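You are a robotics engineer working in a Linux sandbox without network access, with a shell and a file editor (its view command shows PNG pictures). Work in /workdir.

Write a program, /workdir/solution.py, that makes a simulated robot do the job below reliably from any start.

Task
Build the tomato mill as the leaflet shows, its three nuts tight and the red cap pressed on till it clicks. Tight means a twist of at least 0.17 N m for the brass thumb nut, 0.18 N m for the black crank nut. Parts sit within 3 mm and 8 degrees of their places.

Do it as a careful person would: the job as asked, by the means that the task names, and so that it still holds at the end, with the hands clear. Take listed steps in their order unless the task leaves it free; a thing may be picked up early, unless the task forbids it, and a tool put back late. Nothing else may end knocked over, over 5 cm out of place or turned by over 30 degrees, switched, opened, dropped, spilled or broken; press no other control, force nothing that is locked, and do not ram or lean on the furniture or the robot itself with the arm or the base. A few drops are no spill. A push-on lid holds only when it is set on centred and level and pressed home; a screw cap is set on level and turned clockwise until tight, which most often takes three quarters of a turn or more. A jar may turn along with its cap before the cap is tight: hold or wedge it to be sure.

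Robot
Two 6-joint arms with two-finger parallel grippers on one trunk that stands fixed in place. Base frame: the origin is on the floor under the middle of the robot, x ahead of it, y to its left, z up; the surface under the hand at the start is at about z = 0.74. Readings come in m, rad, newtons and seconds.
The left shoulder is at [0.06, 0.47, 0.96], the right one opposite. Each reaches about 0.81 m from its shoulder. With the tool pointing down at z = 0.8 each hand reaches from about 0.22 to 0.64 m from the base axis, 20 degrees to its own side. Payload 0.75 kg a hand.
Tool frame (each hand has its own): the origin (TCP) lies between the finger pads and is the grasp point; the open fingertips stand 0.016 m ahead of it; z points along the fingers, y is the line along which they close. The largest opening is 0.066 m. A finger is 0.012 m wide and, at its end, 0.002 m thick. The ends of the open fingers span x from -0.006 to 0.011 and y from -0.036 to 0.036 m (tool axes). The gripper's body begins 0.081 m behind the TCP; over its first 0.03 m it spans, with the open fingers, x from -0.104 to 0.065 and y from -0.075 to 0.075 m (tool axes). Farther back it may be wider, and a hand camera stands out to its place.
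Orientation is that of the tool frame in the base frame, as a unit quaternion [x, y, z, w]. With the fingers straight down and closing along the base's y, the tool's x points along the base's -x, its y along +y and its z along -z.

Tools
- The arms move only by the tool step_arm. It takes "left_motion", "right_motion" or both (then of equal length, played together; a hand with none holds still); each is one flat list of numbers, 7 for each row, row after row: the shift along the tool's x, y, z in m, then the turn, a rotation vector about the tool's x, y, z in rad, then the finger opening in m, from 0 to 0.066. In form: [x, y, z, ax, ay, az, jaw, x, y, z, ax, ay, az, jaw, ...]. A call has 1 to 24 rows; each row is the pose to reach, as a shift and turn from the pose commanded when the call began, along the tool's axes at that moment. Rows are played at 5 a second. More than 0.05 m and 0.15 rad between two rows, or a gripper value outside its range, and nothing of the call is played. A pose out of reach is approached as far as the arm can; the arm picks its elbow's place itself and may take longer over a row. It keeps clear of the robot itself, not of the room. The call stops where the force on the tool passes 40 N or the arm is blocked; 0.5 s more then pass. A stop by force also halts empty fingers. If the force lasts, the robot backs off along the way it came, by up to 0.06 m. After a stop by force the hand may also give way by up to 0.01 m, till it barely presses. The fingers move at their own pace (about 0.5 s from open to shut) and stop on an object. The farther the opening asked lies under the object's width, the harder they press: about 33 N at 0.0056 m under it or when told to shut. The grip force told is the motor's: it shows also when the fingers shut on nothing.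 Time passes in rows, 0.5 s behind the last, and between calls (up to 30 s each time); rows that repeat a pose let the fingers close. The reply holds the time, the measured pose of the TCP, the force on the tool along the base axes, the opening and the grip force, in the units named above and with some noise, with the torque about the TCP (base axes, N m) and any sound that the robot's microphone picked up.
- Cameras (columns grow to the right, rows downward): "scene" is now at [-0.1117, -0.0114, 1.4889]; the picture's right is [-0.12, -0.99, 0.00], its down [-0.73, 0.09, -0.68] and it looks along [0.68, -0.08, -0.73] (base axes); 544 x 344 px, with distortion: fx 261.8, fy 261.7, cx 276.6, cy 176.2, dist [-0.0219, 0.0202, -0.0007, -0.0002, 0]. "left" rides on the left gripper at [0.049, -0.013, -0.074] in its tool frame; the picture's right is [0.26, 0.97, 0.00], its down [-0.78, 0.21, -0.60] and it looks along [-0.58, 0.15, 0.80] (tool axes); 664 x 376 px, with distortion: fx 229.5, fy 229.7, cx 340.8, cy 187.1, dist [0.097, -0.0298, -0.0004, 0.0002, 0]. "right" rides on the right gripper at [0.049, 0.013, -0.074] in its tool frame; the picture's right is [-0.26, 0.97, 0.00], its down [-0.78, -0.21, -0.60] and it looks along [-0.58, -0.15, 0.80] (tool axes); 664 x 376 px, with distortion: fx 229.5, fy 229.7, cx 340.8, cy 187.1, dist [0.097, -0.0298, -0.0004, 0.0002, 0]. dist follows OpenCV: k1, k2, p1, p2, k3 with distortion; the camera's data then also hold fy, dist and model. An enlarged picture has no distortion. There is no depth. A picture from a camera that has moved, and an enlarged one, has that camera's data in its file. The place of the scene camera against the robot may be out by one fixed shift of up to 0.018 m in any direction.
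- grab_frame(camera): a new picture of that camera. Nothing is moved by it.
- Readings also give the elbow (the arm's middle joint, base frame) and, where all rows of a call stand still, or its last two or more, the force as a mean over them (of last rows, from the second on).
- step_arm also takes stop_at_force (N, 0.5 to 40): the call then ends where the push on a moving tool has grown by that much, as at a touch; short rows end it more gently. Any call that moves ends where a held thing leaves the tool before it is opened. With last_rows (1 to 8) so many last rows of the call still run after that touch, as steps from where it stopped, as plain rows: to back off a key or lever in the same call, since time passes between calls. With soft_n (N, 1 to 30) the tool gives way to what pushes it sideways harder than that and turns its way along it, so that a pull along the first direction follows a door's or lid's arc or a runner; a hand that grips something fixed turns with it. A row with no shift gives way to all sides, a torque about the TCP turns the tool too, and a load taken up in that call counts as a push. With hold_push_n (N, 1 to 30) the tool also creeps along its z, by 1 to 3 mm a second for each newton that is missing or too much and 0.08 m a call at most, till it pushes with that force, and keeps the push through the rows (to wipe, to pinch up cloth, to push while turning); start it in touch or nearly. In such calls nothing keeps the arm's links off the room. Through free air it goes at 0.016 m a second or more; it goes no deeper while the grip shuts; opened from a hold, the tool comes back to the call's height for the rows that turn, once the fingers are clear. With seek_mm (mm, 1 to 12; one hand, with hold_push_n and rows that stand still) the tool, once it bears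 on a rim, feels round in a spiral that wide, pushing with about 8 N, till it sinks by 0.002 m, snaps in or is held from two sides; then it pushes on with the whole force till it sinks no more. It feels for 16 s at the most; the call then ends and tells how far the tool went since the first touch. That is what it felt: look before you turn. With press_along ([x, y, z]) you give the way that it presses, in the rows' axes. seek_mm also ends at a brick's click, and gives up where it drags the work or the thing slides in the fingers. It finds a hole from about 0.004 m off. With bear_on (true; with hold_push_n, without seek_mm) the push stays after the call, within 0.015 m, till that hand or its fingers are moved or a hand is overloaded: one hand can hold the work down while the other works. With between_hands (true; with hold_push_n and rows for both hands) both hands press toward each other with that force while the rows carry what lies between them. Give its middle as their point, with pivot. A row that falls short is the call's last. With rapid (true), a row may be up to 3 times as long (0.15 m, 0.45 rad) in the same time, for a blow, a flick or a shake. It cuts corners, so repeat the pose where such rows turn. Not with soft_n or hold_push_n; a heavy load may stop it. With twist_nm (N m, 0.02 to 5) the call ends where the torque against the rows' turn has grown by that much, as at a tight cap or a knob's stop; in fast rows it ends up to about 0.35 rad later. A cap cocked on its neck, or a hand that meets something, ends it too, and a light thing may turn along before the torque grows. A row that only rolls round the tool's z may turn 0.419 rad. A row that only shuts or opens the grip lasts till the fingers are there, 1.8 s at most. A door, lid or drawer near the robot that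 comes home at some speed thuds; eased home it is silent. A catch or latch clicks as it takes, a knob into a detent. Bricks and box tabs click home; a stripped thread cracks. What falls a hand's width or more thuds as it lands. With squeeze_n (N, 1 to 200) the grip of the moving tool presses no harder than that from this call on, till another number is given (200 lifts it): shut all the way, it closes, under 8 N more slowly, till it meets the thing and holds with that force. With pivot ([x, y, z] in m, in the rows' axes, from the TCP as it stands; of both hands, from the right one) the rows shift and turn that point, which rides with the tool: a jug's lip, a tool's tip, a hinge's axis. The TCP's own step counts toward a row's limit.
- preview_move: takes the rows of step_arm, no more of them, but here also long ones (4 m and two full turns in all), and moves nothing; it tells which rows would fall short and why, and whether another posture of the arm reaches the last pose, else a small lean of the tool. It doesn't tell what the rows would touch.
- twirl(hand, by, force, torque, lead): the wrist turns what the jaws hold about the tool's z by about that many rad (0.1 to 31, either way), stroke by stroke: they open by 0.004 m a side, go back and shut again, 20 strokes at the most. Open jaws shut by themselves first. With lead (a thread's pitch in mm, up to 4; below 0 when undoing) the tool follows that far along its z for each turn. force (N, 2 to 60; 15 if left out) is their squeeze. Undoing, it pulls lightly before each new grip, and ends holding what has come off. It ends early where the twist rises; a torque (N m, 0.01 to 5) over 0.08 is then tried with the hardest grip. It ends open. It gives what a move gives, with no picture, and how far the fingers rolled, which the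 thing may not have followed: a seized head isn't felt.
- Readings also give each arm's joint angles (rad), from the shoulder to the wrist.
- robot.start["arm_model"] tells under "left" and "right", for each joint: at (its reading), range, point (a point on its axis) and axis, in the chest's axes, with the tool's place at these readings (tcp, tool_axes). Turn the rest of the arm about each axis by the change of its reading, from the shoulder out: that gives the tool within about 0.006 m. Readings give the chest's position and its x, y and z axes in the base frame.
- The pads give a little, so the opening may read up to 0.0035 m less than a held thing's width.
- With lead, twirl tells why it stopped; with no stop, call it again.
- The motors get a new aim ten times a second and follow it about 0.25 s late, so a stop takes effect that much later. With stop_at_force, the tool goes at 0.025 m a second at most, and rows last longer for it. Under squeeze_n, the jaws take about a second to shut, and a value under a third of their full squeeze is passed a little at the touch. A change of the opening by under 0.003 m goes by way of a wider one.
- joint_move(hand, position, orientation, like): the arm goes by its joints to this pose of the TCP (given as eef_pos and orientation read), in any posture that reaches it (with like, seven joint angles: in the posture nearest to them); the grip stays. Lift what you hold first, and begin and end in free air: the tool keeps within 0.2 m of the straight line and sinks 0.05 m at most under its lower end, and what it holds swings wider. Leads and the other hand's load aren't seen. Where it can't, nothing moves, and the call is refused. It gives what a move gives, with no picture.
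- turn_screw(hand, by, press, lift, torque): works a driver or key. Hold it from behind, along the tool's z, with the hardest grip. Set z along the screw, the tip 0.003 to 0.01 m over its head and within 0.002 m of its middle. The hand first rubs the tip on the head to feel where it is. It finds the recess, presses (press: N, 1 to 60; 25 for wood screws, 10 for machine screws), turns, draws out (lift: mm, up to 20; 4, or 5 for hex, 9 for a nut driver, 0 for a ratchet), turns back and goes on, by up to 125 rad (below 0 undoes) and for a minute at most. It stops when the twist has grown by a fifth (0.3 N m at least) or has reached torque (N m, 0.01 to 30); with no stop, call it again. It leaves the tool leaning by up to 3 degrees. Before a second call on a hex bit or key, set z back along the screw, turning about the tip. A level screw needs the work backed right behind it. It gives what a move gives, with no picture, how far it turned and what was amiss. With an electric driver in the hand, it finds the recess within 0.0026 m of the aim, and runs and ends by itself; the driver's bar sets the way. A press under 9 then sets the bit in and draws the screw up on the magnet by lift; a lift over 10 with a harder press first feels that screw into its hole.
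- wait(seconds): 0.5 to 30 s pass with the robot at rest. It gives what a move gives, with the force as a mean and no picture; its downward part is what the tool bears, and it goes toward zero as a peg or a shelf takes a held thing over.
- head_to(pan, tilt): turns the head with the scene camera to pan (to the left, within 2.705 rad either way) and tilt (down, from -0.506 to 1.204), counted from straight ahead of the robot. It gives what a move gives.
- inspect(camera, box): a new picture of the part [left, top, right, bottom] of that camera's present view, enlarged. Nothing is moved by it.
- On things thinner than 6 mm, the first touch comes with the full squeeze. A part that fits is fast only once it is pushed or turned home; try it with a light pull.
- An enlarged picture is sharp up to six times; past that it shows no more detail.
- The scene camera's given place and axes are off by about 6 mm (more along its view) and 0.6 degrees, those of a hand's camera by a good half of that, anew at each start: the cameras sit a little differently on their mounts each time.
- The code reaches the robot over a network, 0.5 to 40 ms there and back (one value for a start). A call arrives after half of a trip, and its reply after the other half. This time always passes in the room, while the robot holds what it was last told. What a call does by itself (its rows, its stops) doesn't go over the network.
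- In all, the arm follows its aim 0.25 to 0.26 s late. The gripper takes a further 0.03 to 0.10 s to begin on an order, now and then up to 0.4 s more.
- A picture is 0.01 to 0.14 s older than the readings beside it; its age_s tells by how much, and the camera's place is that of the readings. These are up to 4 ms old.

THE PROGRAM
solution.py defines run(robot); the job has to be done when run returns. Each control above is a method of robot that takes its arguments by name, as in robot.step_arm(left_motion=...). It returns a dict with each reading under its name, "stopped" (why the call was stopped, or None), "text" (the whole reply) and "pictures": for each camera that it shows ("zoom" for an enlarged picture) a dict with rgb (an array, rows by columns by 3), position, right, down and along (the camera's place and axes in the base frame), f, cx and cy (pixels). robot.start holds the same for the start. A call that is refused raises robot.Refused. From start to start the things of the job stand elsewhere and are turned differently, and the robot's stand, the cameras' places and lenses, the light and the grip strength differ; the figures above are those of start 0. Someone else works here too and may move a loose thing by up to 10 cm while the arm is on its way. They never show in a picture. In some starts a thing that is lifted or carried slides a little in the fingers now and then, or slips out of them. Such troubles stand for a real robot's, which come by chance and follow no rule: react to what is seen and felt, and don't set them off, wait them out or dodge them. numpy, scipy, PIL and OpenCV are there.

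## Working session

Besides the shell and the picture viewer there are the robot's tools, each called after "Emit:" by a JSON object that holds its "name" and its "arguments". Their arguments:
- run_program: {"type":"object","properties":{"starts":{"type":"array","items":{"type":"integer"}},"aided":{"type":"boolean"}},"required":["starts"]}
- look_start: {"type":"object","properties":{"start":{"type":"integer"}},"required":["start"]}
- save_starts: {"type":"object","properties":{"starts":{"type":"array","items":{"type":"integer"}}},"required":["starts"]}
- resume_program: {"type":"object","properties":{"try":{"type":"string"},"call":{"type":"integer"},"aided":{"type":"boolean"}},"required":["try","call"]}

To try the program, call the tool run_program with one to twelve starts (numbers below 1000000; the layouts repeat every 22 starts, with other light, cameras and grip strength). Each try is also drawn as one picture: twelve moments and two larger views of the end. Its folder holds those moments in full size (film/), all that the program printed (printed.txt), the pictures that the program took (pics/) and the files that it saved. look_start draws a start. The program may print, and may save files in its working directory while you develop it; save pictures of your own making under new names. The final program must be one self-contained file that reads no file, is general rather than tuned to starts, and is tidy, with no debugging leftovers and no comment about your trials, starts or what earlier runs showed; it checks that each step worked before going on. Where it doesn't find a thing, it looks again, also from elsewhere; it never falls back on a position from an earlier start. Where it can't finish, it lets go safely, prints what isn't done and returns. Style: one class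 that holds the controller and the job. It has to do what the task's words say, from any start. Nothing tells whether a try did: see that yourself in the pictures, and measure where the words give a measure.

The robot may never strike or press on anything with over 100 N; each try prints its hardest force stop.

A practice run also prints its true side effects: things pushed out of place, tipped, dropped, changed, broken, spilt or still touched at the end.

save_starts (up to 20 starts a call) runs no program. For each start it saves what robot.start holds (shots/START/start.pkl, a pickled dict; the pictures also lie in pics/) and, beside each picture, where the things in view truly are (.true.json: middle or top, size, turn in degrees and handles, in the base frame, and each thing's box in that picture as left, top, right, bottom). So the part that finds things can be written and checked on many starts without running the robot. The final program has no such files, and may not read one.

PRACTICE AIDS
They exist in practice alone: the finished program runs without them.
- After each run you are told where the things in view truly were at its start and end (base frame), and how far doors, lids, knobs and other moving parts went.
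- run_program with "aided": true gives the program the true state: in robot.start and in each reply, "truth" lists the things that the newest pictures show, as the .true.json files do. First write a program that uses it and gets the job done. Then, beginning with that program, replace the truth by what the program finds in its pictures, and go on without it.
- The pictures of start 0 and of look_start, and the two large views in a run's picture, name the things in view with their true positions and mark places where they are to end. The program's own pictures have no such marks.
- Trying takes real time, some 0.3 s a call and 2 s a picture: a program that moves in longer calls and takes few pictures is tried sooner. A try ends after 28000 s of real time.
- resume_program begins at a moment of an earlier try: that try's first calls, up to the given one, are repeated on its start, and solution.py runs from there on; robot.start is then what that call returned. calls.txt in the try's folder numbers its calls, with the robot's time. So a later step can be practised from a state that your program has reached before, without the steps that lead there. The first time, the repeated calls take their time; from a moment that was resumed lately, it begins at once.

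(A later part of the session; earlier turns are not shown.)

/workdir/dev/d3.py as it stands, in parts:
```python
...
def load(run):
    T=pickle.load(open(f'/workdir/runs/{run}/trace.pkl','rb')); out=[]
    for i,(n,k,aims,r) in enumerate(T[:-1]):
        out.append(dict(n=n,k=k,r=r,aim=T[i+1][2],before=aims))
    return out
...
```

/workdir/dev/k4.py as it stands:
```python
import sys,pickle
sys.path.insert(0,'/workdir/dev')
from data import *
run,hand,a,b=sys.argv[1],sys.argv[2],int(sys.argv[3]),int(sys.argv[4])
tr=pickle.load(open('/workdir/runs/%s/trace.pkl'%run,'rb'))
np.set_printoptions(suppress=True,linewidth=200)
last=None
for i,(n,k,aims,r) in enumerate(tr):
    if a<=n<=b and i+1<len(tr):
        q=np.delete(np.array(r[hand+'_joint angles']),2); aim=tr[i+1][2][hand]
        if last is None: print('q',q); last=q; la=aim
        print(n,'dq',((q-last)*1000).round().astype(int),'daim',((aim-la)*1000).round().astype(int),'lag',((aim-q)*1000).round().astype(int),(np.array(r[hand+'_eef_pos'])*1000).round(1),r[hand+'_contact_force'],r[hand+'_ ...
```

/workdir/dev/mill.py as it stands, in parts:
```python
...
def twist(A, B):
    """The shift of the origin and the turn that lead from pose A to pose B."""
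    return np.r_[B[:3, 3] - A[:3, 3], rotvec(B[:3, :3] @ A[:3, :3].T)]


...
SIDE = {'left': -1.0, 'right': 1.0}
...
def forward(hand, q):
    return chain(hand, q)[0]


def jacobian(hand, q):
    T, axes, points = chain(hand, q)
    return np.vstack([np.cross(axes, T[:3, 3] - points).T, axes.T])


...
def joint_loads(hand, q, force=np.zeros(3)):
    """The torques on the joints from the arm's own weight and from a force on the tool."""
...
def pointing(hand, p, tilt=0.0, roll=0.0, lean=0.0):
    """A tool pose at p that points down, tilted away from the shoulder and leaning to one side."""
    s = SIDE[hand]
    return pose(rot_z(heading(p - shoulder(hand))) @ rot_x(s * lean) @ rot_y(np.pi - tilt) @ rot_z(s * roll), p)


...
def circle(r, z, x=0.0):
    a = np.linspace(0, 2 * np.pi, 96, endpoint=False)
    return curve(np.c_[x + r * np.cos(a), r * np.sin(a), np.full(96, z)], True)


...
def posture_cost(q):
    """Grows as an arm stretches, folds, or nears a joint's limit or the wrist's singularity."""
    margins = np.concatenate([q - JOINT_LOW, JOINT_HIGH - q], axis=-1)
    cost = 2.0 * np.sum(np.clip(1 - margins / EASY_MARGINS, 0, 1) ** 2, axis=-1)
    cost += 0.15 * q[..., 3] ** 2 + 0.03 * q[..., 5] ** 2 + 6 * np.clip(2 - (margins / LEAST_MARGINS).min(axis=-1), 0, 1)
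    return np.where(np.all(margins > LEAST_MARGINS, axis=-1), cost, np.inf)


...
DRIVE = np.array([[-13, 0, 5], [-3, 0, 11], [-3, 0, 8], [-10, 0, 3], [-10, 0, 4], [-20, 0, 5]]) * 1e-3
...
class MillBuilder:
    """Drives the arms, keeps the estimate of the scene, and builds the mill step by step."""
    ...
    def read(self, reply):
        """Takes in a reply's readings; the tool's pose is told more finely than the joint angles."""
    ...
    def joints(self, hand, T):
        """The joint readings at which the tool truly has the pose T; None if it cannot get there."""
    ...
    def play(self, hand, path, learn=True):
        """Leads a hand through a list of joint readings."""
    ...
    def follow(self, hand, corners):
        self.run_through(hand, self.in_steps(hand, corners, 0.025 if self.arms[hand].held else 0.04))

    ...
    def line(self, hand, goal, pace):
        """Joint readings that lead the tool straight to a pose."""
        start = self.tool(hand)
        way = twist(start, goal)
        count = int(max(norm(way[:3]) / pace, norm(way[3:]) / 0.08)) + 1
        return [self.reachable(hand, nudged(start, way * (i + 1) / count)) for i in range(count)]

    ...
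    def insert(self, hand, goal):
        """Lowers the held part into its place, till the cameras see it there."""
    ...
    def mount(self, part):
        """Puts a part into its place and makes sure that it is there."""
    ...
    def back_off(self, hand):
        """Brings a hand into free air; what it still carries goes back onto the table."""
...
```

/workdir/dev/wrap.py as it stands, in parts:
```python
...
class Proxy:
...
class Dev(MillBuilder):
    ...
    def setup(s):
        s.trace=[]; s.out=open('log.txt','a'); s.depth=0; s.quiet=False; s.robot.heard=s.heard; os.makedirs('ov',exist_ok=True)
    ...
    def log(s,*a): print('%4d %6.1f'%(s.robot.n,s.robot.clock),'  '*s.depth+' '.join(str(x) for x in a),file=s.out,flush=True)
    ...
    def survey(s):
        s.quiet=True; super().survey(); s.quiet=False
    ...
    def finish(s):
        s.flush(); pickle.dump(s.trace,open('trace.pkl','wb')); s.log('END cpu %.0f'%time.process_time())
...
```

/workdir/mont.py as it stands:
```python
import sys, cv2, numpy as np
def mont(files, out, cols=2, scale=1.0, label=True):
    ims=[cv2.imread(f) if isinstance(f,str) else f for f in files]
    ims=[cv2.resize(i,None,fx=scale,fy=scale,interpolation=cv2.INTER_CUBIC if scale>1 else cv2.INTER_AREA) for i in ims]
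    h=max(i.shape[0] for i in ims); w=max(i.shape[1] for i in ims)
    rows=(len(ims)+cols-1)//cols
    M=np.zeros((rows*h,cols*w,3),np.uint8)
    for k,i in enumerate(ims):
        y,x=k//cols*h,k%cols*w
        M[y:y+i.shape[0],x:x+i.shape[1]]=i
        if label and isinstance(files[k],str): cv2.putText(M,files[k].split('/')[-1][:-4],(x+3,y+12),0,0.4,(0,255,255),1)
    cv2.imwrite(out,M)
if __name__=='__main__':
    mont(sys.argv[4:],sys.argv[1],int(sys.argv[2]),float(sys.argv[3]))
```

View /workdir/v/a.jpg

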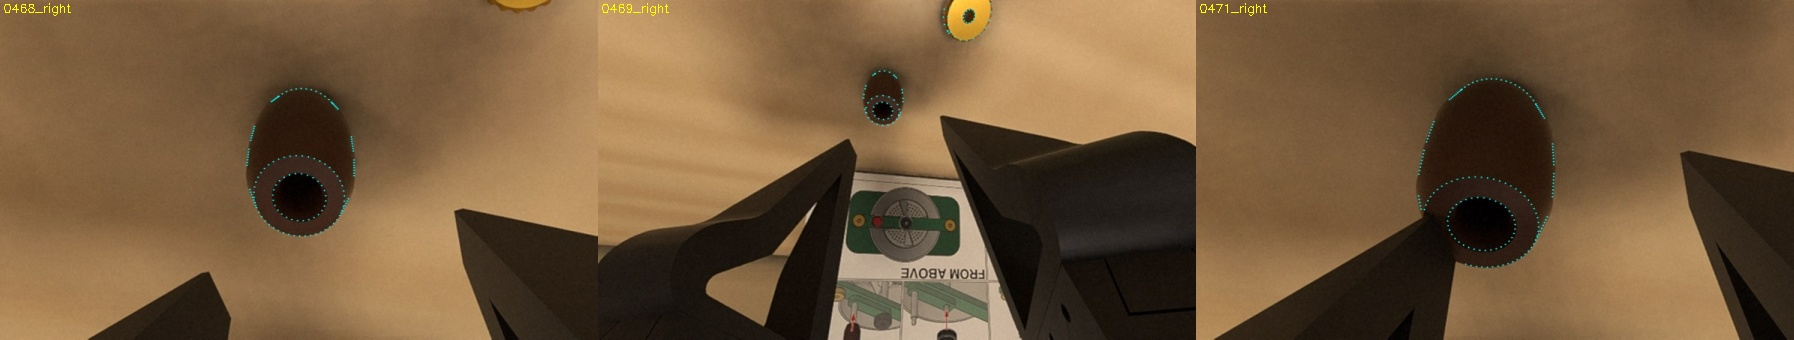

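```bash
cd /workdir; cat > dev/k5.py <<'E'
import sys,pickle
sys.path.insert(0,'/workdir/dev')
from data import *
run,hand=sys.argv[1],sys.argv[2]
tr=pickle.load(open('/workdir/runs/%s/trace.pkl'%run,'rb'))
calls=open('/workdir/runs/%s/calls.txt'%run).read().split('\n')
np.set_printoptions(suppress=True,linewidth=200)
la=None;k0=0
for i,(n,k,aims,r) in enumerate(tr[:-1]):
    q=np.delete(np.array(r[hand+'_joint angles']),2); aim=tr[i+1][2][hand]
    if la is not None and np.abs(aim-la).max()>1e-6:
        sag=DRIVE[:,0]*joint_loads(hand,q)
        big=np.abs(aim-la).max()>0.3 and not k
        if r['stopped'] or big: print(n,'res',((aim-q-sag)*1000).round().astype(int),'q',q.round(2),(r['stopped'] or '')[:90],k)
    la=aim
E
python dev/k5.py 023_start12 right | awk '$1>40' | cut -c1-200 | head -50; python dev/k5.py 023_start1 right | awk '$1>40' | cut -c1-200
```

```text
41 res [-3  6 10 -4  2  4] q [ 0.52 -0.04  1.65  0.32  1.48  0.12]  {}
43 res [ 17  -9  16 -22   8  19] q [-0.07 -0.54  2.09  0.02  1.54 -0.02]  {}
51 res [ 7 19 10  6 -2 -3] q [ 1.18  0.62  1.49  0.01  1.03 -0.26]  {}
71 res [ 19   7  35 -35   3  50] q [ 0.54  0.27  2.05  0.09  0.81 -0.2 ]  {}
80 res [ 13  14  36 -32 -14  40] q [ 0.62  0.83  1.11  0.14  0.9  -0.3 ]  {}
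99 res [  7 -13  45 -38 -14  38] q [ 0.49  0.7   1.43  0.28  0.78 -0.7 ]  {}
107 res [ 20  31   4 -20  23  42] q [0.91 0.39 1.91 0.03 0.83 0.05]  {}
133 res [ 13  36   5 -23 -18  35] q [ 0.76  0.68  1.34  0.74  0.85 -1.31]  {}
163 res [  7   2  61 -19 -33   3] q [ 0.4   0.98  0.99  0.84  1.73 -2.15]  {}
198 res [ 10 -30  49 -33   6  53] q [ 0.32  0.38  1.88 -0.17  1.15  0.39]  {}
199 res [  6 -32  47 -31  14  48] q [ 0.31  0.32  1.96 -0.31  1.1   0.74]  {}
222 res [ 17  40  -7 -14  23  22] q [ 1.16  0.17  1.6  -0.26  1.18 -0.44]  {}
306 res [ 14  14  38 -20   1  38] q [ 0.59  0.43  1.9   0.02  1.04 -0.09]  {}
318 res [ 15  20  11 -20  -2  37] q [0.83 0.47 1.28 0.2  1.26 2.21]  {}
359 res [ 55 -31   2 -46  38  70] q [-0.1  -0.53  2.13  0.02  1.52 -0.05]  {}
378 res [ 14   1  25 -15 -29  16] q [ 0.34  0.28  1.83  1.02  1.34 -1.34]  {}
467 res [  5   6  44 -35 -14  29] q [ 0.46  0.83  1.05  0.04  1.11 -0.05]  {}
41 res [-8  3 14  6  7 -7] q [ 0.52 -0.04  1.66  0.31  1.48  0.13]  {}
43 res [  4   6  11 -16   8   4] q [-0.06 -0.55  2.1   0.01  1.54 -0.01]  {}
51 res [  5  24   4  11 -10 -11] q [ 0.98  0.48  1.76 -0.07  0.91 -0.7 ]  {}
69 res [ 1 -1 -6 -8  7 10] q [-0.02  0.01  1.51  0.01  1.49 -0.12]  {}
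70 res [  4  22  12 -17  -3   8] q [-0.28  0.66  1.49 -0.03  1.    0.04]  {}
77 res [ 6  4 13 -2  5  0] q [-0.05 -0.56  2.1   0.02  1.55 -0.01]  {}
104 res [ -3  26  12   1 -13  -4] q [ 0.56  0.88  1.07 -0.07  0.74  0.01]  {}
122 res [ 3 30 12  5 -5  3] q [ 0.93  0.48  1.9  -0.54  1.    2.26]  {}
131 res [ 1 21  3 10 -8  5] q [ 1.19  0.79  1.39 -1.15  1.13  2.  ]  {}
156 res [ -4  -7  20  12 -10  -7] q [ 1.19  0.79  1.39 -1.14  1.14  2.  ]  {}
160 res [ 3  3 14 -7  8  0] q [-0.06 -0.56  2.11  0.02  1.54 -0.  ]  {}
167 res [  4  24  17   2 -10   2] q [ 0.96  0.59  1.78 -1.2   1.09  2.21]  {}
198 res [-4  0 18  7 -1 -4] q [ 0.44  0.39  1.33  0.08  1.58 -0.79]  {}
199 res [ 1 26 18  2 -6  1] q [ 0.16  0.7   1.56  0.96  1.27 -2.22]  {}
203 res [  2  -1  13 -12   9  13] q [-0.05 -0.55  2.11  0.01  1.54 -0.  ]  {}
252 res [ 9 23  1  3 -1  2] q [ 0.73  0.22  2.1  -0.44  1.04  0.71]  {}
262 res [-1 20 13 10 -8 -7] q [ 1.11  0.14  1.74 -0.25  0.96 -0.99]  {}
315 res [  8  -6   3  17   6 -27] q [ 0.94  0.22  1.89  0.14  0.64 -1.66]  {}
322 res [-6 17 20  0 -3  4] q [ 0.73 -0.05  1.58 -0.09  1.47  0.62]  {}
323 res [-1 21 13  3 -5 -3] q [ 0.73  0.09  2.35 -0.67  0.74  0.63]  {}
325 res [ 8 17 15  1 -8  2] q [ 0.78  0.17  2.52 -1.27  0.52  1.35]  {}
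```

```bash
cd /workdir; W=700 ./lg 023_start12 40 82; grep -h '!' runs/02[123]*/log.txt | sed -E 's/^ *[0-9]+ +[0-9.]+ +//; s/(left|right) joints allow a turn about the tool.s z of: \[[^]]*\]( \/ )?//g; s/[0-9.]+/N/g' | sort | uniq -c | sort -rn | cut -c1-300 | head -20; python dev/k4.py 023_start12 right 38 72 | cut -c1-170
```

```text
49  lay_out
49  move_aside bridge [372. -36.7 739.9]
49  pick bridge right G(tilt 0.00)
52  see r bridge 0.98/169
54  see r stand 0.87/146 -1.4 -0.2 1 -0.1 -0.2 0; bridge 0.98/169 ; bowl 0.92/119 ; sieve 0.84/37
56  see r bridge 0.91/213
58  settle 3 [-0.9 -0.9 -0.1 -0.6 -0.4 0.4]
67  settle 8 [-0.3 1.6 2.6 0.1 -0.2 0.7]
70  see r bridge*0 0.95/132 0 -0.6 -0.3 -0.4 -1.3 -0.6
70  put_down right [ 322. -300. 740.] 0.0420
74  see r bridge*0 0.93/135
78  see r bridge 1.00/127 0 0.5 1 0 -0 -0.3
78  -> True
78  move_aside second brass nut [372. -36.7 739.9]
78  pick second brass nut right G(tilt 0.30)
81  see r brass 0.80/152 -0.5 0.2 -1.2 0.1 -0.2 0
   1539 !  ["right joints allow a turn about the tool's z of"]
   1216 ! stops so far: N ["right joints allow a turn about the tool's z of", 'stops so far']
   1201 !  ["left joints allow a turn about the tool's z of"]
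    398 ! stops so far: N ["left joints allow a turn about the tool's z of", 'stops so far']
     54 ! stops so far: N / stopped in row N (right hand): the arm was blocked; the commanded pose is now the measured one ["right joints allow a turn about the tool's z of", 'stops so far']
     10 ! stopped in row N (right hand): the torque grew by the amount asked; the commanded pose is now the measured one ["right joints allow a turn about the tool's z of"]
      8 ! stopped in row N (left hand): the torque grew by the amount asked; the commanded pose is now the measured one ["left joints allow a turn about the tool's z of"]
      7 ! the right forearm leant on something, up to N N ['the right forearm leant on something, up to N N']
      7 ! stops so far: N / stopped in row N (right hand): the torque grew by the amount asked; the commanded pose is now the measured one ["right joints allow a turn about the tool's z of", 'stops so far']
      6 ! stops so far: N ['stops so far']
      3 ! twirl {'hand': 'left', 'by': N, 'force': N, 'torque': N, 'lead': N} stopped: None | fingers rolled: N / strokes: N
      2 ! twirl {'hand': 'left', 'by': N, 'force': N, 'torque': N, 'lead': N} stopped: the twist at the wrist rose to the torque asked for | fingers rolled: N / strokes: N / stopped: the twist at the wrist rose to the torque asked for
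      2 ! stops so far: N / stopped in row N (right hand): the held thing left the tool; the commanded pose is now the measured one ["right joints allow a turn about the tool's z of", 'stops so far']
      2 ! stops so far: N / stopped in row N (left hand): the torque grew by the amount asked; the commanded pose is now the measured one ["left joints allow a turn about the tool's z of", 'stops so far']
      1 ! stops so far: N / stopped in row N (right hand): the arm was blocked (hand on something outside); the commanded pose is now the measured one ["right joints allow a turn about the tool's z of", 'stops so far']
      1 ! stopped in row N (right hand): the torque grew by the amount asked; the commanded pose is now the measured one []
      1 ! stopped in row N (right hand): the held thing left the tool; the commanded pose is now the measured one ["right joints allow a turn about the tool's z of"]
      1 ! stopped in row N (left hand): the torque grew by the amount asked; the commanded pose is now the measured one []
      1 ! stopped in row N (left hand): the held thing left the tool; the commanded pose is now the measured one ["left joints allow a turn about the tool's z of"]
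q [0.76 0.5  0.92 0.22 1.24 2.27]
39 dq [0 0 0 0 0 0] daim [0 0 0 0 0 0] lag [ -3  10 -19   2   3   3] [ 457.3  -37.7 1069.2] [-5.0, -4.2, -3.1] 0.066
41 dq [ -237  -545   738    96   247 -2145] daim [ -237  -562   756    92   246 -2144] lag [-3 -7 -1 -2  1  3] [ 338.3 -239.4 1061.2] [3.4, 3.4, 1.4] 0.066
43 dq [-588 -494  441 -299   61 -139] daim [-569 -500  448 -319   67 -123] lag [ 17 -14   6 -22   7  19] [ 265.2 -480.2 1052.9] [2.9, -0.2, 0.4] 0.066
44 dq [-2 28 -7 25  1 -4] daim [  1  44 -29  30   4  -5] lag [ 19   2 -16 -17  10  18] [ 269.2 -476.3 1049.4] [-3.0, 0.5, -1.4] 0.066
45 dq [ 0 16 -8 19  4  0] daim [ 2 16 -7 22  3 -1] lag [ 21   2 -15 -14   9  18] [ 271.8 -472.5 1048.7] [-2.8, -0.4, -2.1] 0.066
46 dq [-16 -14  14   0  -9 -19] daim [-23 -21  25  -2 -16 -20] lag [ 14  -5  -4 -16   2  16] [ 269.4 -476.  1047.9] [2.6, 0.4, 1.9] 0.066
47 dq [-12 -12  10   0  -9 -14] daim [-13 -12  11  -2  -8 -16] lag [ 13  -5  -3 -18   3  14] [ 268.2 -478.1 1046.9] [2.8, 1.1, 1.4] 0.066
48 dq [ 5  7 -5 18  7  0] daim [ 12  21 -21  21   9   7] lag [ 20   8 -19 -15   5  21] [ 268.9 -473.6 1047.3] [-1.4, 0.6, -2.4] 0.066
49 dq [ -6 -14  14   0  -8  -9] daim [-17 -24  25  -5 -12 -19] lag [ 10  -1  -7 -20   1  10] [ 266.4 -474.5 1046.3] [3.5, 1.2, 2.2] 0.066
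50 dq [-4 -4  5 -2  0 -1] daim [0 0 0 0 0 0] lag [ 14   3 -12 -18   1  11] [ 264.9 -475.9 1045.2] [1.4, 0.1, 0.8] 0.0418
51 dq [1279 1154 -623  -68 -501 -191] daim [1272 1148 -610  -43 -505 -205] lag [ 7 -3  1  6 -3 -3] [242.6 -27.1 813.5] [-0.7, -5.5, 1.0] 0.0418
54 dq [  0  56  17   1 -82   0] daim [ -6  61  32   3 -83   3] lag [ 1  1 16  8 -4  0] [242.8 -26.6 781.9] [0.2, 0.5, 1.5] 0.0418
56 dq [  0  17   6   0 -11   0] daim [ -4  16   7   0 -18   0] lag [ -3   0  17   9 -11   1] [241.3 -29.5 772.2] [-1.4, 1.1, 1.9] 0.0418
57 dq [-1  0  3  0 -3  0] daim [-4 -6  2  2 -1 -2] lag [ -6  -6  17  11 -10  -1] [241.9 -30.2 771.5] [0.4, 2.0, 0.9] 0.0418
58 dq [-2  0  5  0 -4  0] daim [-2  0  2  2 -1 -1] lag [-6 -6 13 12 -7 -2] [242.2 -32.2 770.1] [1.1, 1.5, -0.3] 0.0418
59 dq [ -4  18   6   7 -24   2] daim [ -2  31  -7   3 -27  -2] lag [ -4   7   0   8 -10  -6] [242.3 -32.2 761. ] [-2.3, -5.9, 5.1] 0.0418
60 dq [  4   0   0 -10  -4   2] daim [  9   0   4 -19  -6  19] lag [  1   8   4  -1 -12  11] [243.3 -31.7 761.3] [-1.9, -4.7, 10.9] 0.0418
61 dq [-2  0 -2 10  2 -9] daim [ -9   2   0  19  -1 -19] lag [ -7   9   6   8 -15   0] [242.8 -31.5 761. ] [-2.1, -6.9, 7.4] 0.0418
62 dq [ 2  2 -4 -8  4  5] daim [  9   2  -1 -18   1  19] lag [  0  10   9  -2 -18  14] [243.4 -31.3 761.4] [-4.5, -6.9, 8.4] 0.0418
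63 dq [ 0  0 -1  0  1  0] daim [ 2  3 -4  6  4  6] lag [  2  13   5   4 -15  20] [243.6 -31.2 761.4] [-3.3, -7.3, 8.7] 0.0418
64 dq [ 0  0  0 -2  0  0] daim [ 0  2 -1  1  1  2] lag [  2  15   4   7 -14  22] [243.5 -31.  761.2] [-3.3, -6.6, 7.2] 0.0418
65 dq [ -4   1   0  12  -5 -14] daim [-11   2   0  13  -1 -26] lag [ -5  16   4   8 -10  10] [243.1 -29.7 760.8] [-2.5, -2.3, 6.7] 0.0418
66 dq [0 0 0 0 0 0] daim [  9   2   0 -18  12  23] lag [  3  18   4 -10   3  33] [243.1 -29.7 760.7] [-2.6, -3.2, 8.6] 0.0418
67 dq [0 0 0 2 0 0] daim [ 0  2  0 -1  1  4] lag [  3  19   4 -13   3  36] [243.  -29.7 760.7] [-3.2, -3.9, 8.3] 0.0418
68 dq [0 0 0 0 0 0] daim [0 0 0 0 0 0] lag [  3  19   4 -13   3  36] [243.2 -29.7 760.7] [-2.8, -4.4, 7.3] 0.0232
69 dq [ -7 -73  -2   0  75 -10] daim [   0 -104  -21   11   88  -23] lag [ 10 -12 -15  -2  16  23] [246.1 -32.2 796.7] [0.1, 1.2, -4.0] 0.0232
71 dq [-619 -377  525   70 -171   84] daim [-610 -374  567   38 -185  111] lag [ 19  -9  27 -34   2  50] [ 363.3 -271.9  831.2] [0.3, 0.0, 0.8] 0.0232
72 dq [   2   54   98   17 -124  -12] daim [   0   49   96    8 -120    0] lag [ 17 -14  25 -43   6  62] [ 342.  -283.5  792.5] [1.0, 0.3, 1.4] 0.0232
```

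```bash
cd /workdir; python - <<'E'
import pickle,glob,collections
c=collections.Counter()
for f in glob.glob('runs/02[123]*/trace.pkl'):
    tr=pickle.load(open(f,'rb'))
    for n,k,aims,r in tr:
        for a in r: c[a]+=1
print(c)
tr=pickle.load(open('runs/023_start12/trace.pkl','rb'))
for n,k,aims,r in tr:
    if n in (41,42,43): print(n,k,r)
E
sed -n 40,45p runs/023_start12/calls.txt | cut -c1-600
```

```text
Counter({'stopped': 5602, 'clock': 5602, 'left_eef_pos': 5602, 'left_orientation': 5602, 'left_contact_force': 5602, 'left_ft_torque': 5602, 'left_opening': 5602, 'left_grip_force': 5602, 'left_joint angles': 5602, 'left_elbow': 5602, 'right_eef_pos': 5602, 'right_orientation': 5602, 'right_contact_force': 5602, 'right_ft_torque': 5602, 'right_opening': 5602, 'right_grip_force': 5602, 'right_joint angles': 5602, 'right_elbow': 5602, 'chest position': 5602, 'chest axes': 5602, 'head pan, tilt': 5602, "right joints allow a turn about the tool's z of": 3625, "left joints allow a turn about the tool's z of": 1951, 'stops so far': 1686, 'left_mean force': 639, 'right_mean force': 639, 'stopped in row 11 (right hand)': 28, 'stopped in row 10 (right hand)': 24, 'stopped in row 4 (right hand)': 6, 'stopped in row 5 (left hand)': 4, 'stopped in row 8 (right hand)': 4, 'stopped in row 5 (right hand)': 3, 'stopped in row 8 (left hand)': 2, 'stopped in row 7 (right hand)': 2, 'stopped in row 9 (right hand)': 2, 'the right forearm leant on something, up to 16 N': 2, 'stopped in row 7 (left hand)': 1, 'stopped in row 10 (left hand)': 1, 'stopped in row 17 (right hand)': 1, 'stopped in row 3 (left hand)': 1, 'stopped in row 4 (left hand)': 1, 'stopped in row 21 (right hand)': 1, 'stopped in row 16 (right hand)': 1, 'stopped in row 14 (right hand)': 1, 'stopped in row 6 (right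 hand)': 1, 'the right forearm leant on something, up to 5 N': 1, 'the right forearm leant on something, up to 14 N': 1, 'the right forearm leant on something, up to 6 N': 1, 'the right forearm leant on something, up to 13 N': 1, 'the right forearm leant on something, up to 12 N': 1, 'stopped in row 6 (left hand)': 1, 'stopped in row 20 (left hand)': 1, 'stopped in row 13 (right hand)': 1, 'stopped in row 2 (right hand)': 1})
41 {} {'stopped': None, 'clock': 69.7, 'left_eef_pos': [0.264, 0.4737, 1.039], 'left_orientation': [-0.016, 0.999, -0.041, 0.012], 'left_contact_force': [1.6, -0.1, -0.1], 'left_ft_torque': [0.01, 0.04, 0.02], 'left_opening': 0.066, 'left_grip_force': 0.1, 'left_joint angles': [-0.101, -0.529, 0.0, 2.136, 0.084, 1.517, -0.073], 'left_elbow': [-0.0389, 0.4598, 1.2489], 'right_eef_pos': [0.3383, -0.2394, 1.0612], 'right_orientation': [-0.186, 0.97, 0.157, -0.027], 'right_contact_force': [3.4, 3.4, 1.4], 'right_ft_torque': [-0.05, 0.07, 0.0], 'right_opening': 0.066, 'right_grip_force': 0.0, 'right_joint angles': [0.52, -0.044, 0.0, 1.653, 0.316, 1.484, 0.12], 'right_elbow': [0.1, -0.4471, 1.262], "right joints allow a turn about the tool's z of": [2.793, -3.142], 'chest position': [-0.0001, -0.0001, 0.96], 'chest axes': [[1.0, 0.0, 0.0], [0.0, 1.0, 0.0], [0.0, 0.0, 1.0]], 'head pan, tilt': [-0.002, 0.871]}
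43 {} {'stopped': None, 'clock': 72.0, 'left_eef_pos': [0.264, 0.4737, 1.039], 'left_orientation': [-0.016, 0.999, -0.041, 0.012], 'left_contact_force': [0.8, -0.2, -0.7], 'left_ft_torque': [0.01, 0.03, 0.04], 'left_opening': 0.066, 'left_grip_force': 0.1, 'left_joint angles': [-0.101, -0.529, 0.0, 2.136, 0.084, 1.517, -0.073], 'left_elbow': [-0.0389, 0.4598, 1.2489], 'right_eef_pos': [0.2652, -0.4802, 1.0529], 'right_orientation': [0.024, 0.999, 0.008, 0.021], 'right_contact_force': [2.9, -0.2, 0.4], 'right_ft_torque': [0.03, -0.02, -0.05], 'right_opening': 0.066, 'right_grip_force': 0.1, 'right_joint angles': [-0.068, -0.538, 0.0, 2.094, 0.017, 1.545, -0.019], 'right_elbow': [-0.0421, -0.4629, 1.248], "right joints allow a turn about the tool's z of": [2.967, -2.967], 'chest position': [-0.0001, -0.0001, 0.96], 'chest axes': [[1.0, 0.0, 0.0], [0.0, 1.0, 0.0], [0.0, 0.0, 1.0]], 'head pan, tilt': [-0.002, 0.871]}
40 66.0 s inspect
41 69.7 s step_arm
42 69.8 s inspect
43 72.0 s step_arm
44 76.4 s step_arm
45 77.3 s step_arm
```

```bash
cd /workdir; cat > dev/k6.py <<'E'
import sys,pickle,glob
sys.path.insert(0,'/workdir/dev')
from data import *
np.set_printoptions(suppress=True,linewidth=200)
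def rows(run,hand):
    tr=pickle.load(open('/workdir/runs/%s/trace.pkl'%run,'rb')); out=[]; la=None
    for i,(n,k,aims,r) in enumerate(tr[:-1]):
        if hand+'_joint angles' not in r: continue
        q=np.delete(np.array(r[hand+'_joint angles']),2); aim=tr[i+1][2][hand]
        W=np.r_[r[hand+'_contact_force'],r[hand+'_ft_torque']]
        out.append(SimpleNamespace(n=n,q=q,aim=aim,tau=-jacobian(hand,q).T@W,load=joint_loads(hand,q),moved=la is not None and np.abs(aim-la).max()>1e-7,stop=r['stopped'],r=r,W=W)); la=aim
    return out
if __name__=='__main__':
    # compliance from successive small moves
    for run in sorted(glob.glob('/workdir/runs/02[123]*')):
        run=run.split('/')[-1]
        for hand in SIDE:
            try: R=rows(run,hand)
            except FileNotFoundError: continue
            D=[(b.aim-b.q-a.aim+a.q,b.tau-a.tau) for a,b in zip(R,R[1:]) if b.moved and not b.stop and np.abs(a.q-b.q).max()<0.05]
            if len(D)<20: continue
            L,T=(np.array(x) for x in zip(*D))
            C=(L*L).sum(0)/(L*T).sum(0)
            print(run,hand[0],len(D),(C*1000).round(1),'rms',(np.median(np.abs(L-C*T),axis=0)*1000*1.48/1.41).round(1))
E
python dev/k6.py
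```

```text
022_start0 l 158 [ 33.8  15.6   7.6 114.2  30.6 183.7] rms [ 9.6  7.6  3.5 13.   8.6  5.6]
022_start0 r 272 [ 14.8  23.4   9.   96.4  22.  132.7] rms [ 4.  10.9  5.  11.8  8.2  4.7]
022_start1 l 23 [    49.9    153.3      8.6 -33519.   -1510.3    536.3] rms [   9.5   58.     3.9 2758.9  702.9   12.4]
022_start1 r 271 [-198.3   24.1   11.2   83.8   42.1  790.8] rms [105.9  10.5   4.4  13.5  18.2  28.5]
022_start12 l 175 [ 19.5  12.7  10.2  40.8  13.7 215.2] rms [5.7 5.5 7.  5.3 4.4 9.3]
022_start12 r 488 [ 15.4  10.6   9.7  63.7  13.7 180.5] rms [4.5 6.7 7.9 6.7 5.9 6.3]
022_start18 l 353 [ 22.4  15.1   9.6  55.5  14.6 176. ] rms [6.4 7.9 6.9 6.6 5.1 5.9]
022_start18 r 286 [ 33.   23.8  10.9  80.   13.6 169.6] rms [ 9.5 12.   7.6 10.2  5.9  5.5]
022_start3 l 213 [ 17.4  18.1   8.5  55.3  18.9 172.6] rms [5.9 8.7 5.2 6.3 8.2 5.3]
022_start3 r 125 [ 40.   17.6   9.3 120.6  13.7 262.5] rms [10.3  6.1  5.3 13.5  3.7 11.2]
022_start6 l 103 [ 32.5  10.3   7.5  69.8  16.7 118.5] rms [10.4  5.1  3.4  8.7  5.   6.4]
022_start6 r 261 [ 12.6  23.4   9.   37.2  20.  175.6] rms [ 3.2 10.3  5.   4.8  6.8  6.3]
023_start1 l 40 [ 12.7  56.9   6.3  22.4   9.6 131.8] rms [ 5.4 24.7  3.6  3.4  3.6  4.1]
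023_start1 r 92 [ 16.8  28.2   7.   19.7   8.8 123. ] rms [ 4.8 15.7  2.8  3.8  3.1  5.6]
023_start12 l 52 [ 35.9  15.6   8.1  39.6  23.9 197.3] rms [ 8.1  9.8  4.8  4.2 12.3  6.7]
023_start12 r 194 [ 17.7  23.5   8.5  33.6  26.  132.6] rms [ 6.1 11.9  5.   4.8  7.4  6. ]
023_start6 l 91 [31.4 18.  10.3 56.1 16.1 82.9] rms [10.2  7.5  5.4  6.8  6.6  4.3]
023_start6 r 172 [ 13.   30.2   7.2  21.   19.4 177.5] rms [ 3.9 12.7  3.7  3.6  5.6  6.7]
```

```bash
cd /workdir; cat > dev/k7.py <<'E'
import sys; sys.path.insert(0,'/workdir/dev')
from k6 import *
from PIL import Image
def offs(run,hand):
    R=rows(run,hand); out=[]
    for a,b in zip(R,R[1:]):
        if not b.moved or b.stop: continue
        dq=b.q-a.q; way=np.sign(dq)*(np.abs(dq)>0.0015)
        true=b.q+DRIVE[:,0]*b.load+DRIVE[:,2]*way
        out.append((b.n,twist(forward(hand,b.aim),forward(hand,true)),(way==0).sum(),np.abs(dq).max()))
    return out,[b.n for b in R if b.stop and b.moved]
if __name__=='__main__':
    runs=sys.argv[1:]; W=900;H=170
    im=np.full((H*len(runs),2*W,3),255,np.uint8)
    for i,run in enumerate(runs):
        for j,hand in enumerate(SIDE):
            O,stops=offs(run,hand); N=max(o[0] for o in O); y0=H*i+H//2
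            for v in (-40,-20,0,20,40): cv2.line(im,(j*W,y0-v*2),(j*W+W-10,y0-v*2),(200,200,200) if v else (0,0,0),1)
            for k,o in enumerate(O):
                x=j*W+int(k/len(O)*(W-20))+5
                if k%25==0: cv2.putText(im,str(o[0]),(x,y0+82),0,0.35,(0,0,0))
                if k and any(O[k-1][0]<s<o[0] for s in stops): cv2.line(im,(x,y0-70),(x,y0+70),(255,0,255),1)
                if o[3]>0.3: cv2.line(im,(x,y0-76),(x,y0-68),(0,0,0),1)
                if o[2]<=2:
                    for c,col in enumerate(((0,0,255),(0,160,0),(255,0,0))): cv2.circle(im,(x,int(y0-np.clip(o[1][3+c]*2000,-80,80))),2,col,-1)
            cv2.putText(im,run+' '+hand,(j*W+5,H*i+24),0,0.45,(0,0,0))
    cv2.imwrite('/workdir/v/o.png',im)
E
python dev/k7.py 023_start12 023_start1 023_start6 022_start0 022_start3 022_start18
```

```text
(no output)
```

View /workdir/v/o.png

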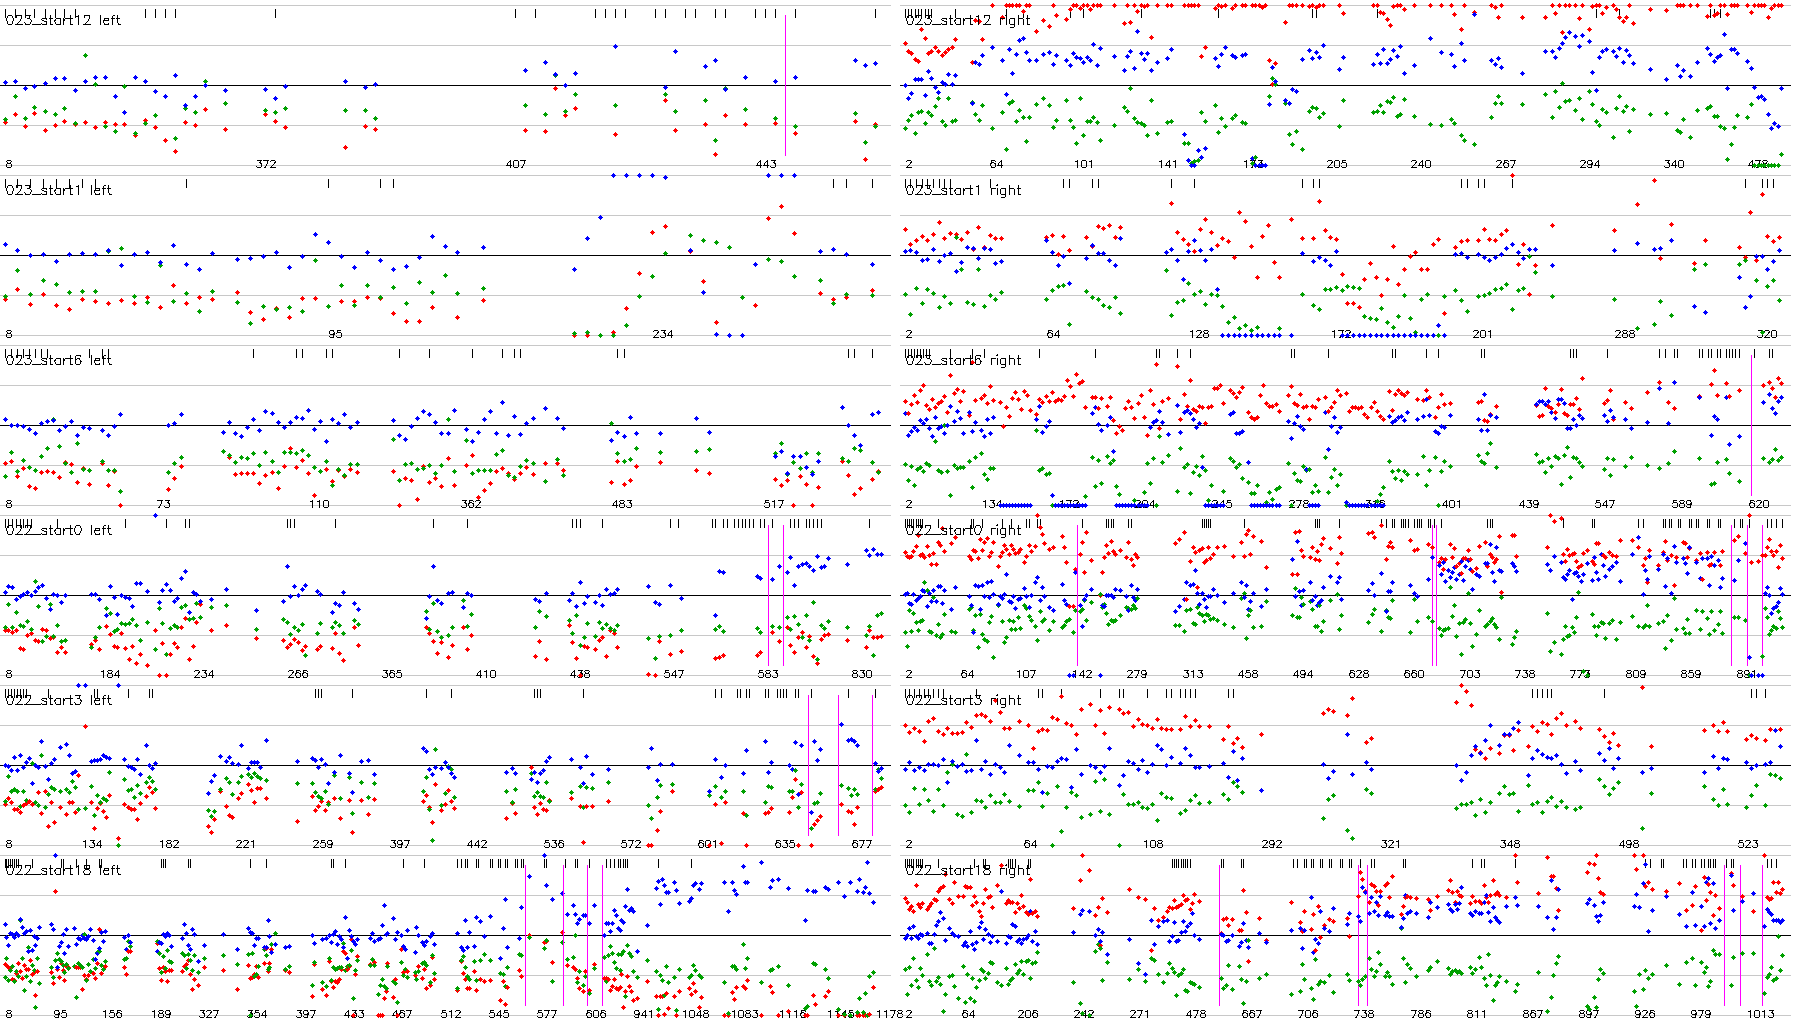

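```bash
cd /workdir; cat > solution.py <<'E'
import sys; sys.path.insert(0,'/workdir/dev')
from wrap import *
class Exp(Dev):
    def obstacles(s,without=None,site=None): return MillBuilder.obstacles(s,without)
    def groups(s):
        P=s.parts
        return [([P['crank']]+[P[n] for n in ('grip','cap') if P[n].mounted],MILL_SLIP)]
    def save(s,*a,**k): pass
    def sync(s,hand):
        a=s.arms[hand]; T=forward(hand,a.aim); q=a.q; t=s.robot.clock
        r=s.read(s.robot.joint_move(hand=hand,position=T[:3,3].tolist(),orientation=Rotation.from_matrix(T[:3,:3]).as_quat().tolist(),like=np.insert(a.aim,2,0).tolist()))
        s.log('SYNC',hand,'dq',((a.q-q)*1000).round(),'lag',((a.aim-a.q)*1000).round(),'t %.1f'%(s.robot.clock-t),r['stopped'])
        return r
def run(robot):
    m=Exp(Proxy(robot)); m.setup()
    rng=np.random.default_rng(1)
    try:
        for h in SIDE:
            a=m.arms[h]
            print(m.sync(h)['text']); m.sync(h)
            for i in range(14):
                while True:
                    q=m.joints(h,pointing(h,np.array([rng.uniform(.27,.6),-SIDE[h]*rng.uniform(.15,.5),rng.uniform(.96,1.05)]),rng.uniform(-.1,.8),rng.uniform(-2,2),rng.uniform(-.3,.3)))
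                    if q is not None and posture_cost(q)<3: break
                m.follow(h,[a.q,q])
                for k in range(3): m.play(h,[a.q+rng.choice([-1,1],6)*0.012]*2)
                if i%3==0: m.sync(h)
    except Exception as e: m.log(traceback.format_exc()); print(repr(e))
    try:
        m.survey(); P=m.parts
        P['crank'].mounted=True
        for n in ('grip','cap'): m.mount(P[n])
    except Exception as e: m.log(traceback.format_exc()); print(repr(e))
    try:
        for h in SIDE: m.back_off(h); m.sync(h)
    except Exception as e: m.log(traceback.format_exc()); print(repr(e))
    m.finish()
E
python - <<'E'
import json,glob
for s in range(20):
    f=glob.glob('/workdir/shots/%d/pics/*scene*.true.json'%s)
    if not f: continue
    d=json.load(open(f[0])); d=d if isinstance(d,list) else d.get('things',d)
    print(s,[(t['name'][-10:],[round(v,2) for v in (t.get('middle') or t.get('top'))[:2]]) for t in d if any(k in t['name'] for k in('mill crank','wooden','cap'))])
E
```

```text
Traceback (most recent call last):
  File "<stdin>", line 6, in <module>
TypeError: 'NoneType' object is not subscriptable
```

```bash
cd /workdir; f=$(ls shots/0/pics/*scene*.true.json); head -c 700 $f; echo; python - <<'E'
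import json,glob
for s in range(20):
    f=glob.glob('/workdir/shots/%d/pics/*scene*.true.json'%s)
    if not f: continue
    d=json.load(open(f[0])); d=d if isinstance(d,list) else d.get('things',d)
    print(s,[(t['name'][-10:],[[round(v,2) for v in x[:2]] for k,x in t.items() if isinstance(x,list) and len(x)==3][0]) for t in d if any(k in t['name'] for k in('mill crank','wooden','cap'))])
E
```

```text
{"time_s": 0.0, "things": [{"name": "tomato mill stand", "centre": [0.459, -0.091, 0.819], "size": [0.23, 0.12, 0.158], "yaw": -96.0, "tilt": 0, "foot_top_z": [0.74, 0.898], "box": [244, 170, 310, 216]}, {"name": "sauce bowl", "centre": [0.392, 0.136, 0.766], "size": [0.122, 0.119, 0.053], "yaw": -88.0, "tilt": 0, "foot_top_z": [0.74, 0.793], "box": [188, 200, 228, 235]}, {"name": "mill hopper", "centre": [0.367, -0.386, 0.773], "size": [0.212, 0.148, 0.066], "yaw": -83.0, "tilt": 0, "foot_top_z": [0.74, 0.806], "box": [339, 187, 402, 229]}, {"name": "sieve disc", "centre": [0.417, 0.336, 0.75], "size": [0.094, 0.094, 0.02], "yaw": 123.0, "tilt": 0, "foot_top_z": [0.74, 0.76], "box": [135, 2
0 [('mill crank', [0.63, -0.11]), ('ooden grip', [0.27, -0.14]), ('d grip cap', [0.53, -0.34])]
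1 [('mill crank', [0.56, -0.34]), ('ooden grip', [0.65, 0.02]), ('d grip cap', [0.63, -0.46])]
2 [('mill crank', [0.6, -0.13]), ('ooden grip', [0.66, 0.22]), ('d grip cap', [0.61, 0.01])]
3 [('mill crank', [0.58, -0.21]), ('ooden grip', [0.58, 0.07]), ('d grip cap', [0.53, -0.31])]
4 [('mill crank', [0.59, -0.2]), ('ooden grip', [0.34, -0.11])]
5 [('mill crank', [0.49, -0.34]), ('ooden grip', [0.57, -0.17]), ('d grip cap', [0.6, -0.06])]
6 [('mill crank', [0.61, -0.46]), ('ooden grip', [0.35, -0.13]), ('d grip cap', [0.54, -0.03])]
7 [('mill crank', [0.48, -0.26]), ('ooden grip', [0.55, 0.08]), ('d grip cap', [0.45, -0.51])]
8 [('mill crank', [0.35, -0.33]), ('ooden grip', [0.51, 0.33]), ('d grip cap', [0.45, 0.19])]
9 [('mill crank', [0.69, -0.18]), ('ooden grip', [0.6, 0.28]), ('d grip cap', [0.62, -0.42])]
10 [('mill crank', [0.55, -0.31]), ('ooden grip', [0.24, -0.18]), ('d grip cap', [0.5, -0.3])]
11 [('mill crank', [0.6, -0.09]), ('ooden grip', [0.47, -0.29])]
12 [('mill crank', [0.48, -0.26]), ('ooden grip', [0.58, -0.21]), ('d grip cap', [0.49, -0.32])]
13 [('mill crank', [0.64, -0.1]), ('ooden grip', [0.33, 0.36]), ('d grip cap', [0.61, -0.19])]
14 [('mill crank', [0.63, -0.07]), ('ooden grip', [0.58, 0.07]), ('d grip cap', [0.43, -0.13])]
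15 [('mill crank', [0.61, -0.36]), ('ooden grip', [0.64, -0.24]), ('d grip cap', [0.58, 0.07])]
16 [('mill crank', [0.47, -0.4]), ('ooden grip', [0.5, -0.12]), ('d grip cap', [0.43, -0.2])]
17 [('mill crank', [0.6, -0.15]), ('ooden grip', [0.57, 0.06]), ('d grip cap', [0.59, -0.04])]
18 [('mill crank', [0.57, -0.31]), ('ooden grip', [0.5, 0.04]), ('d grip cap', [0.51, -0.15])]
19 [('mill crank', [0.6, 0.05]), ('ooden grip', [0.34, 0.02]), ('d grip cap', [0.49, -0.28])]
```

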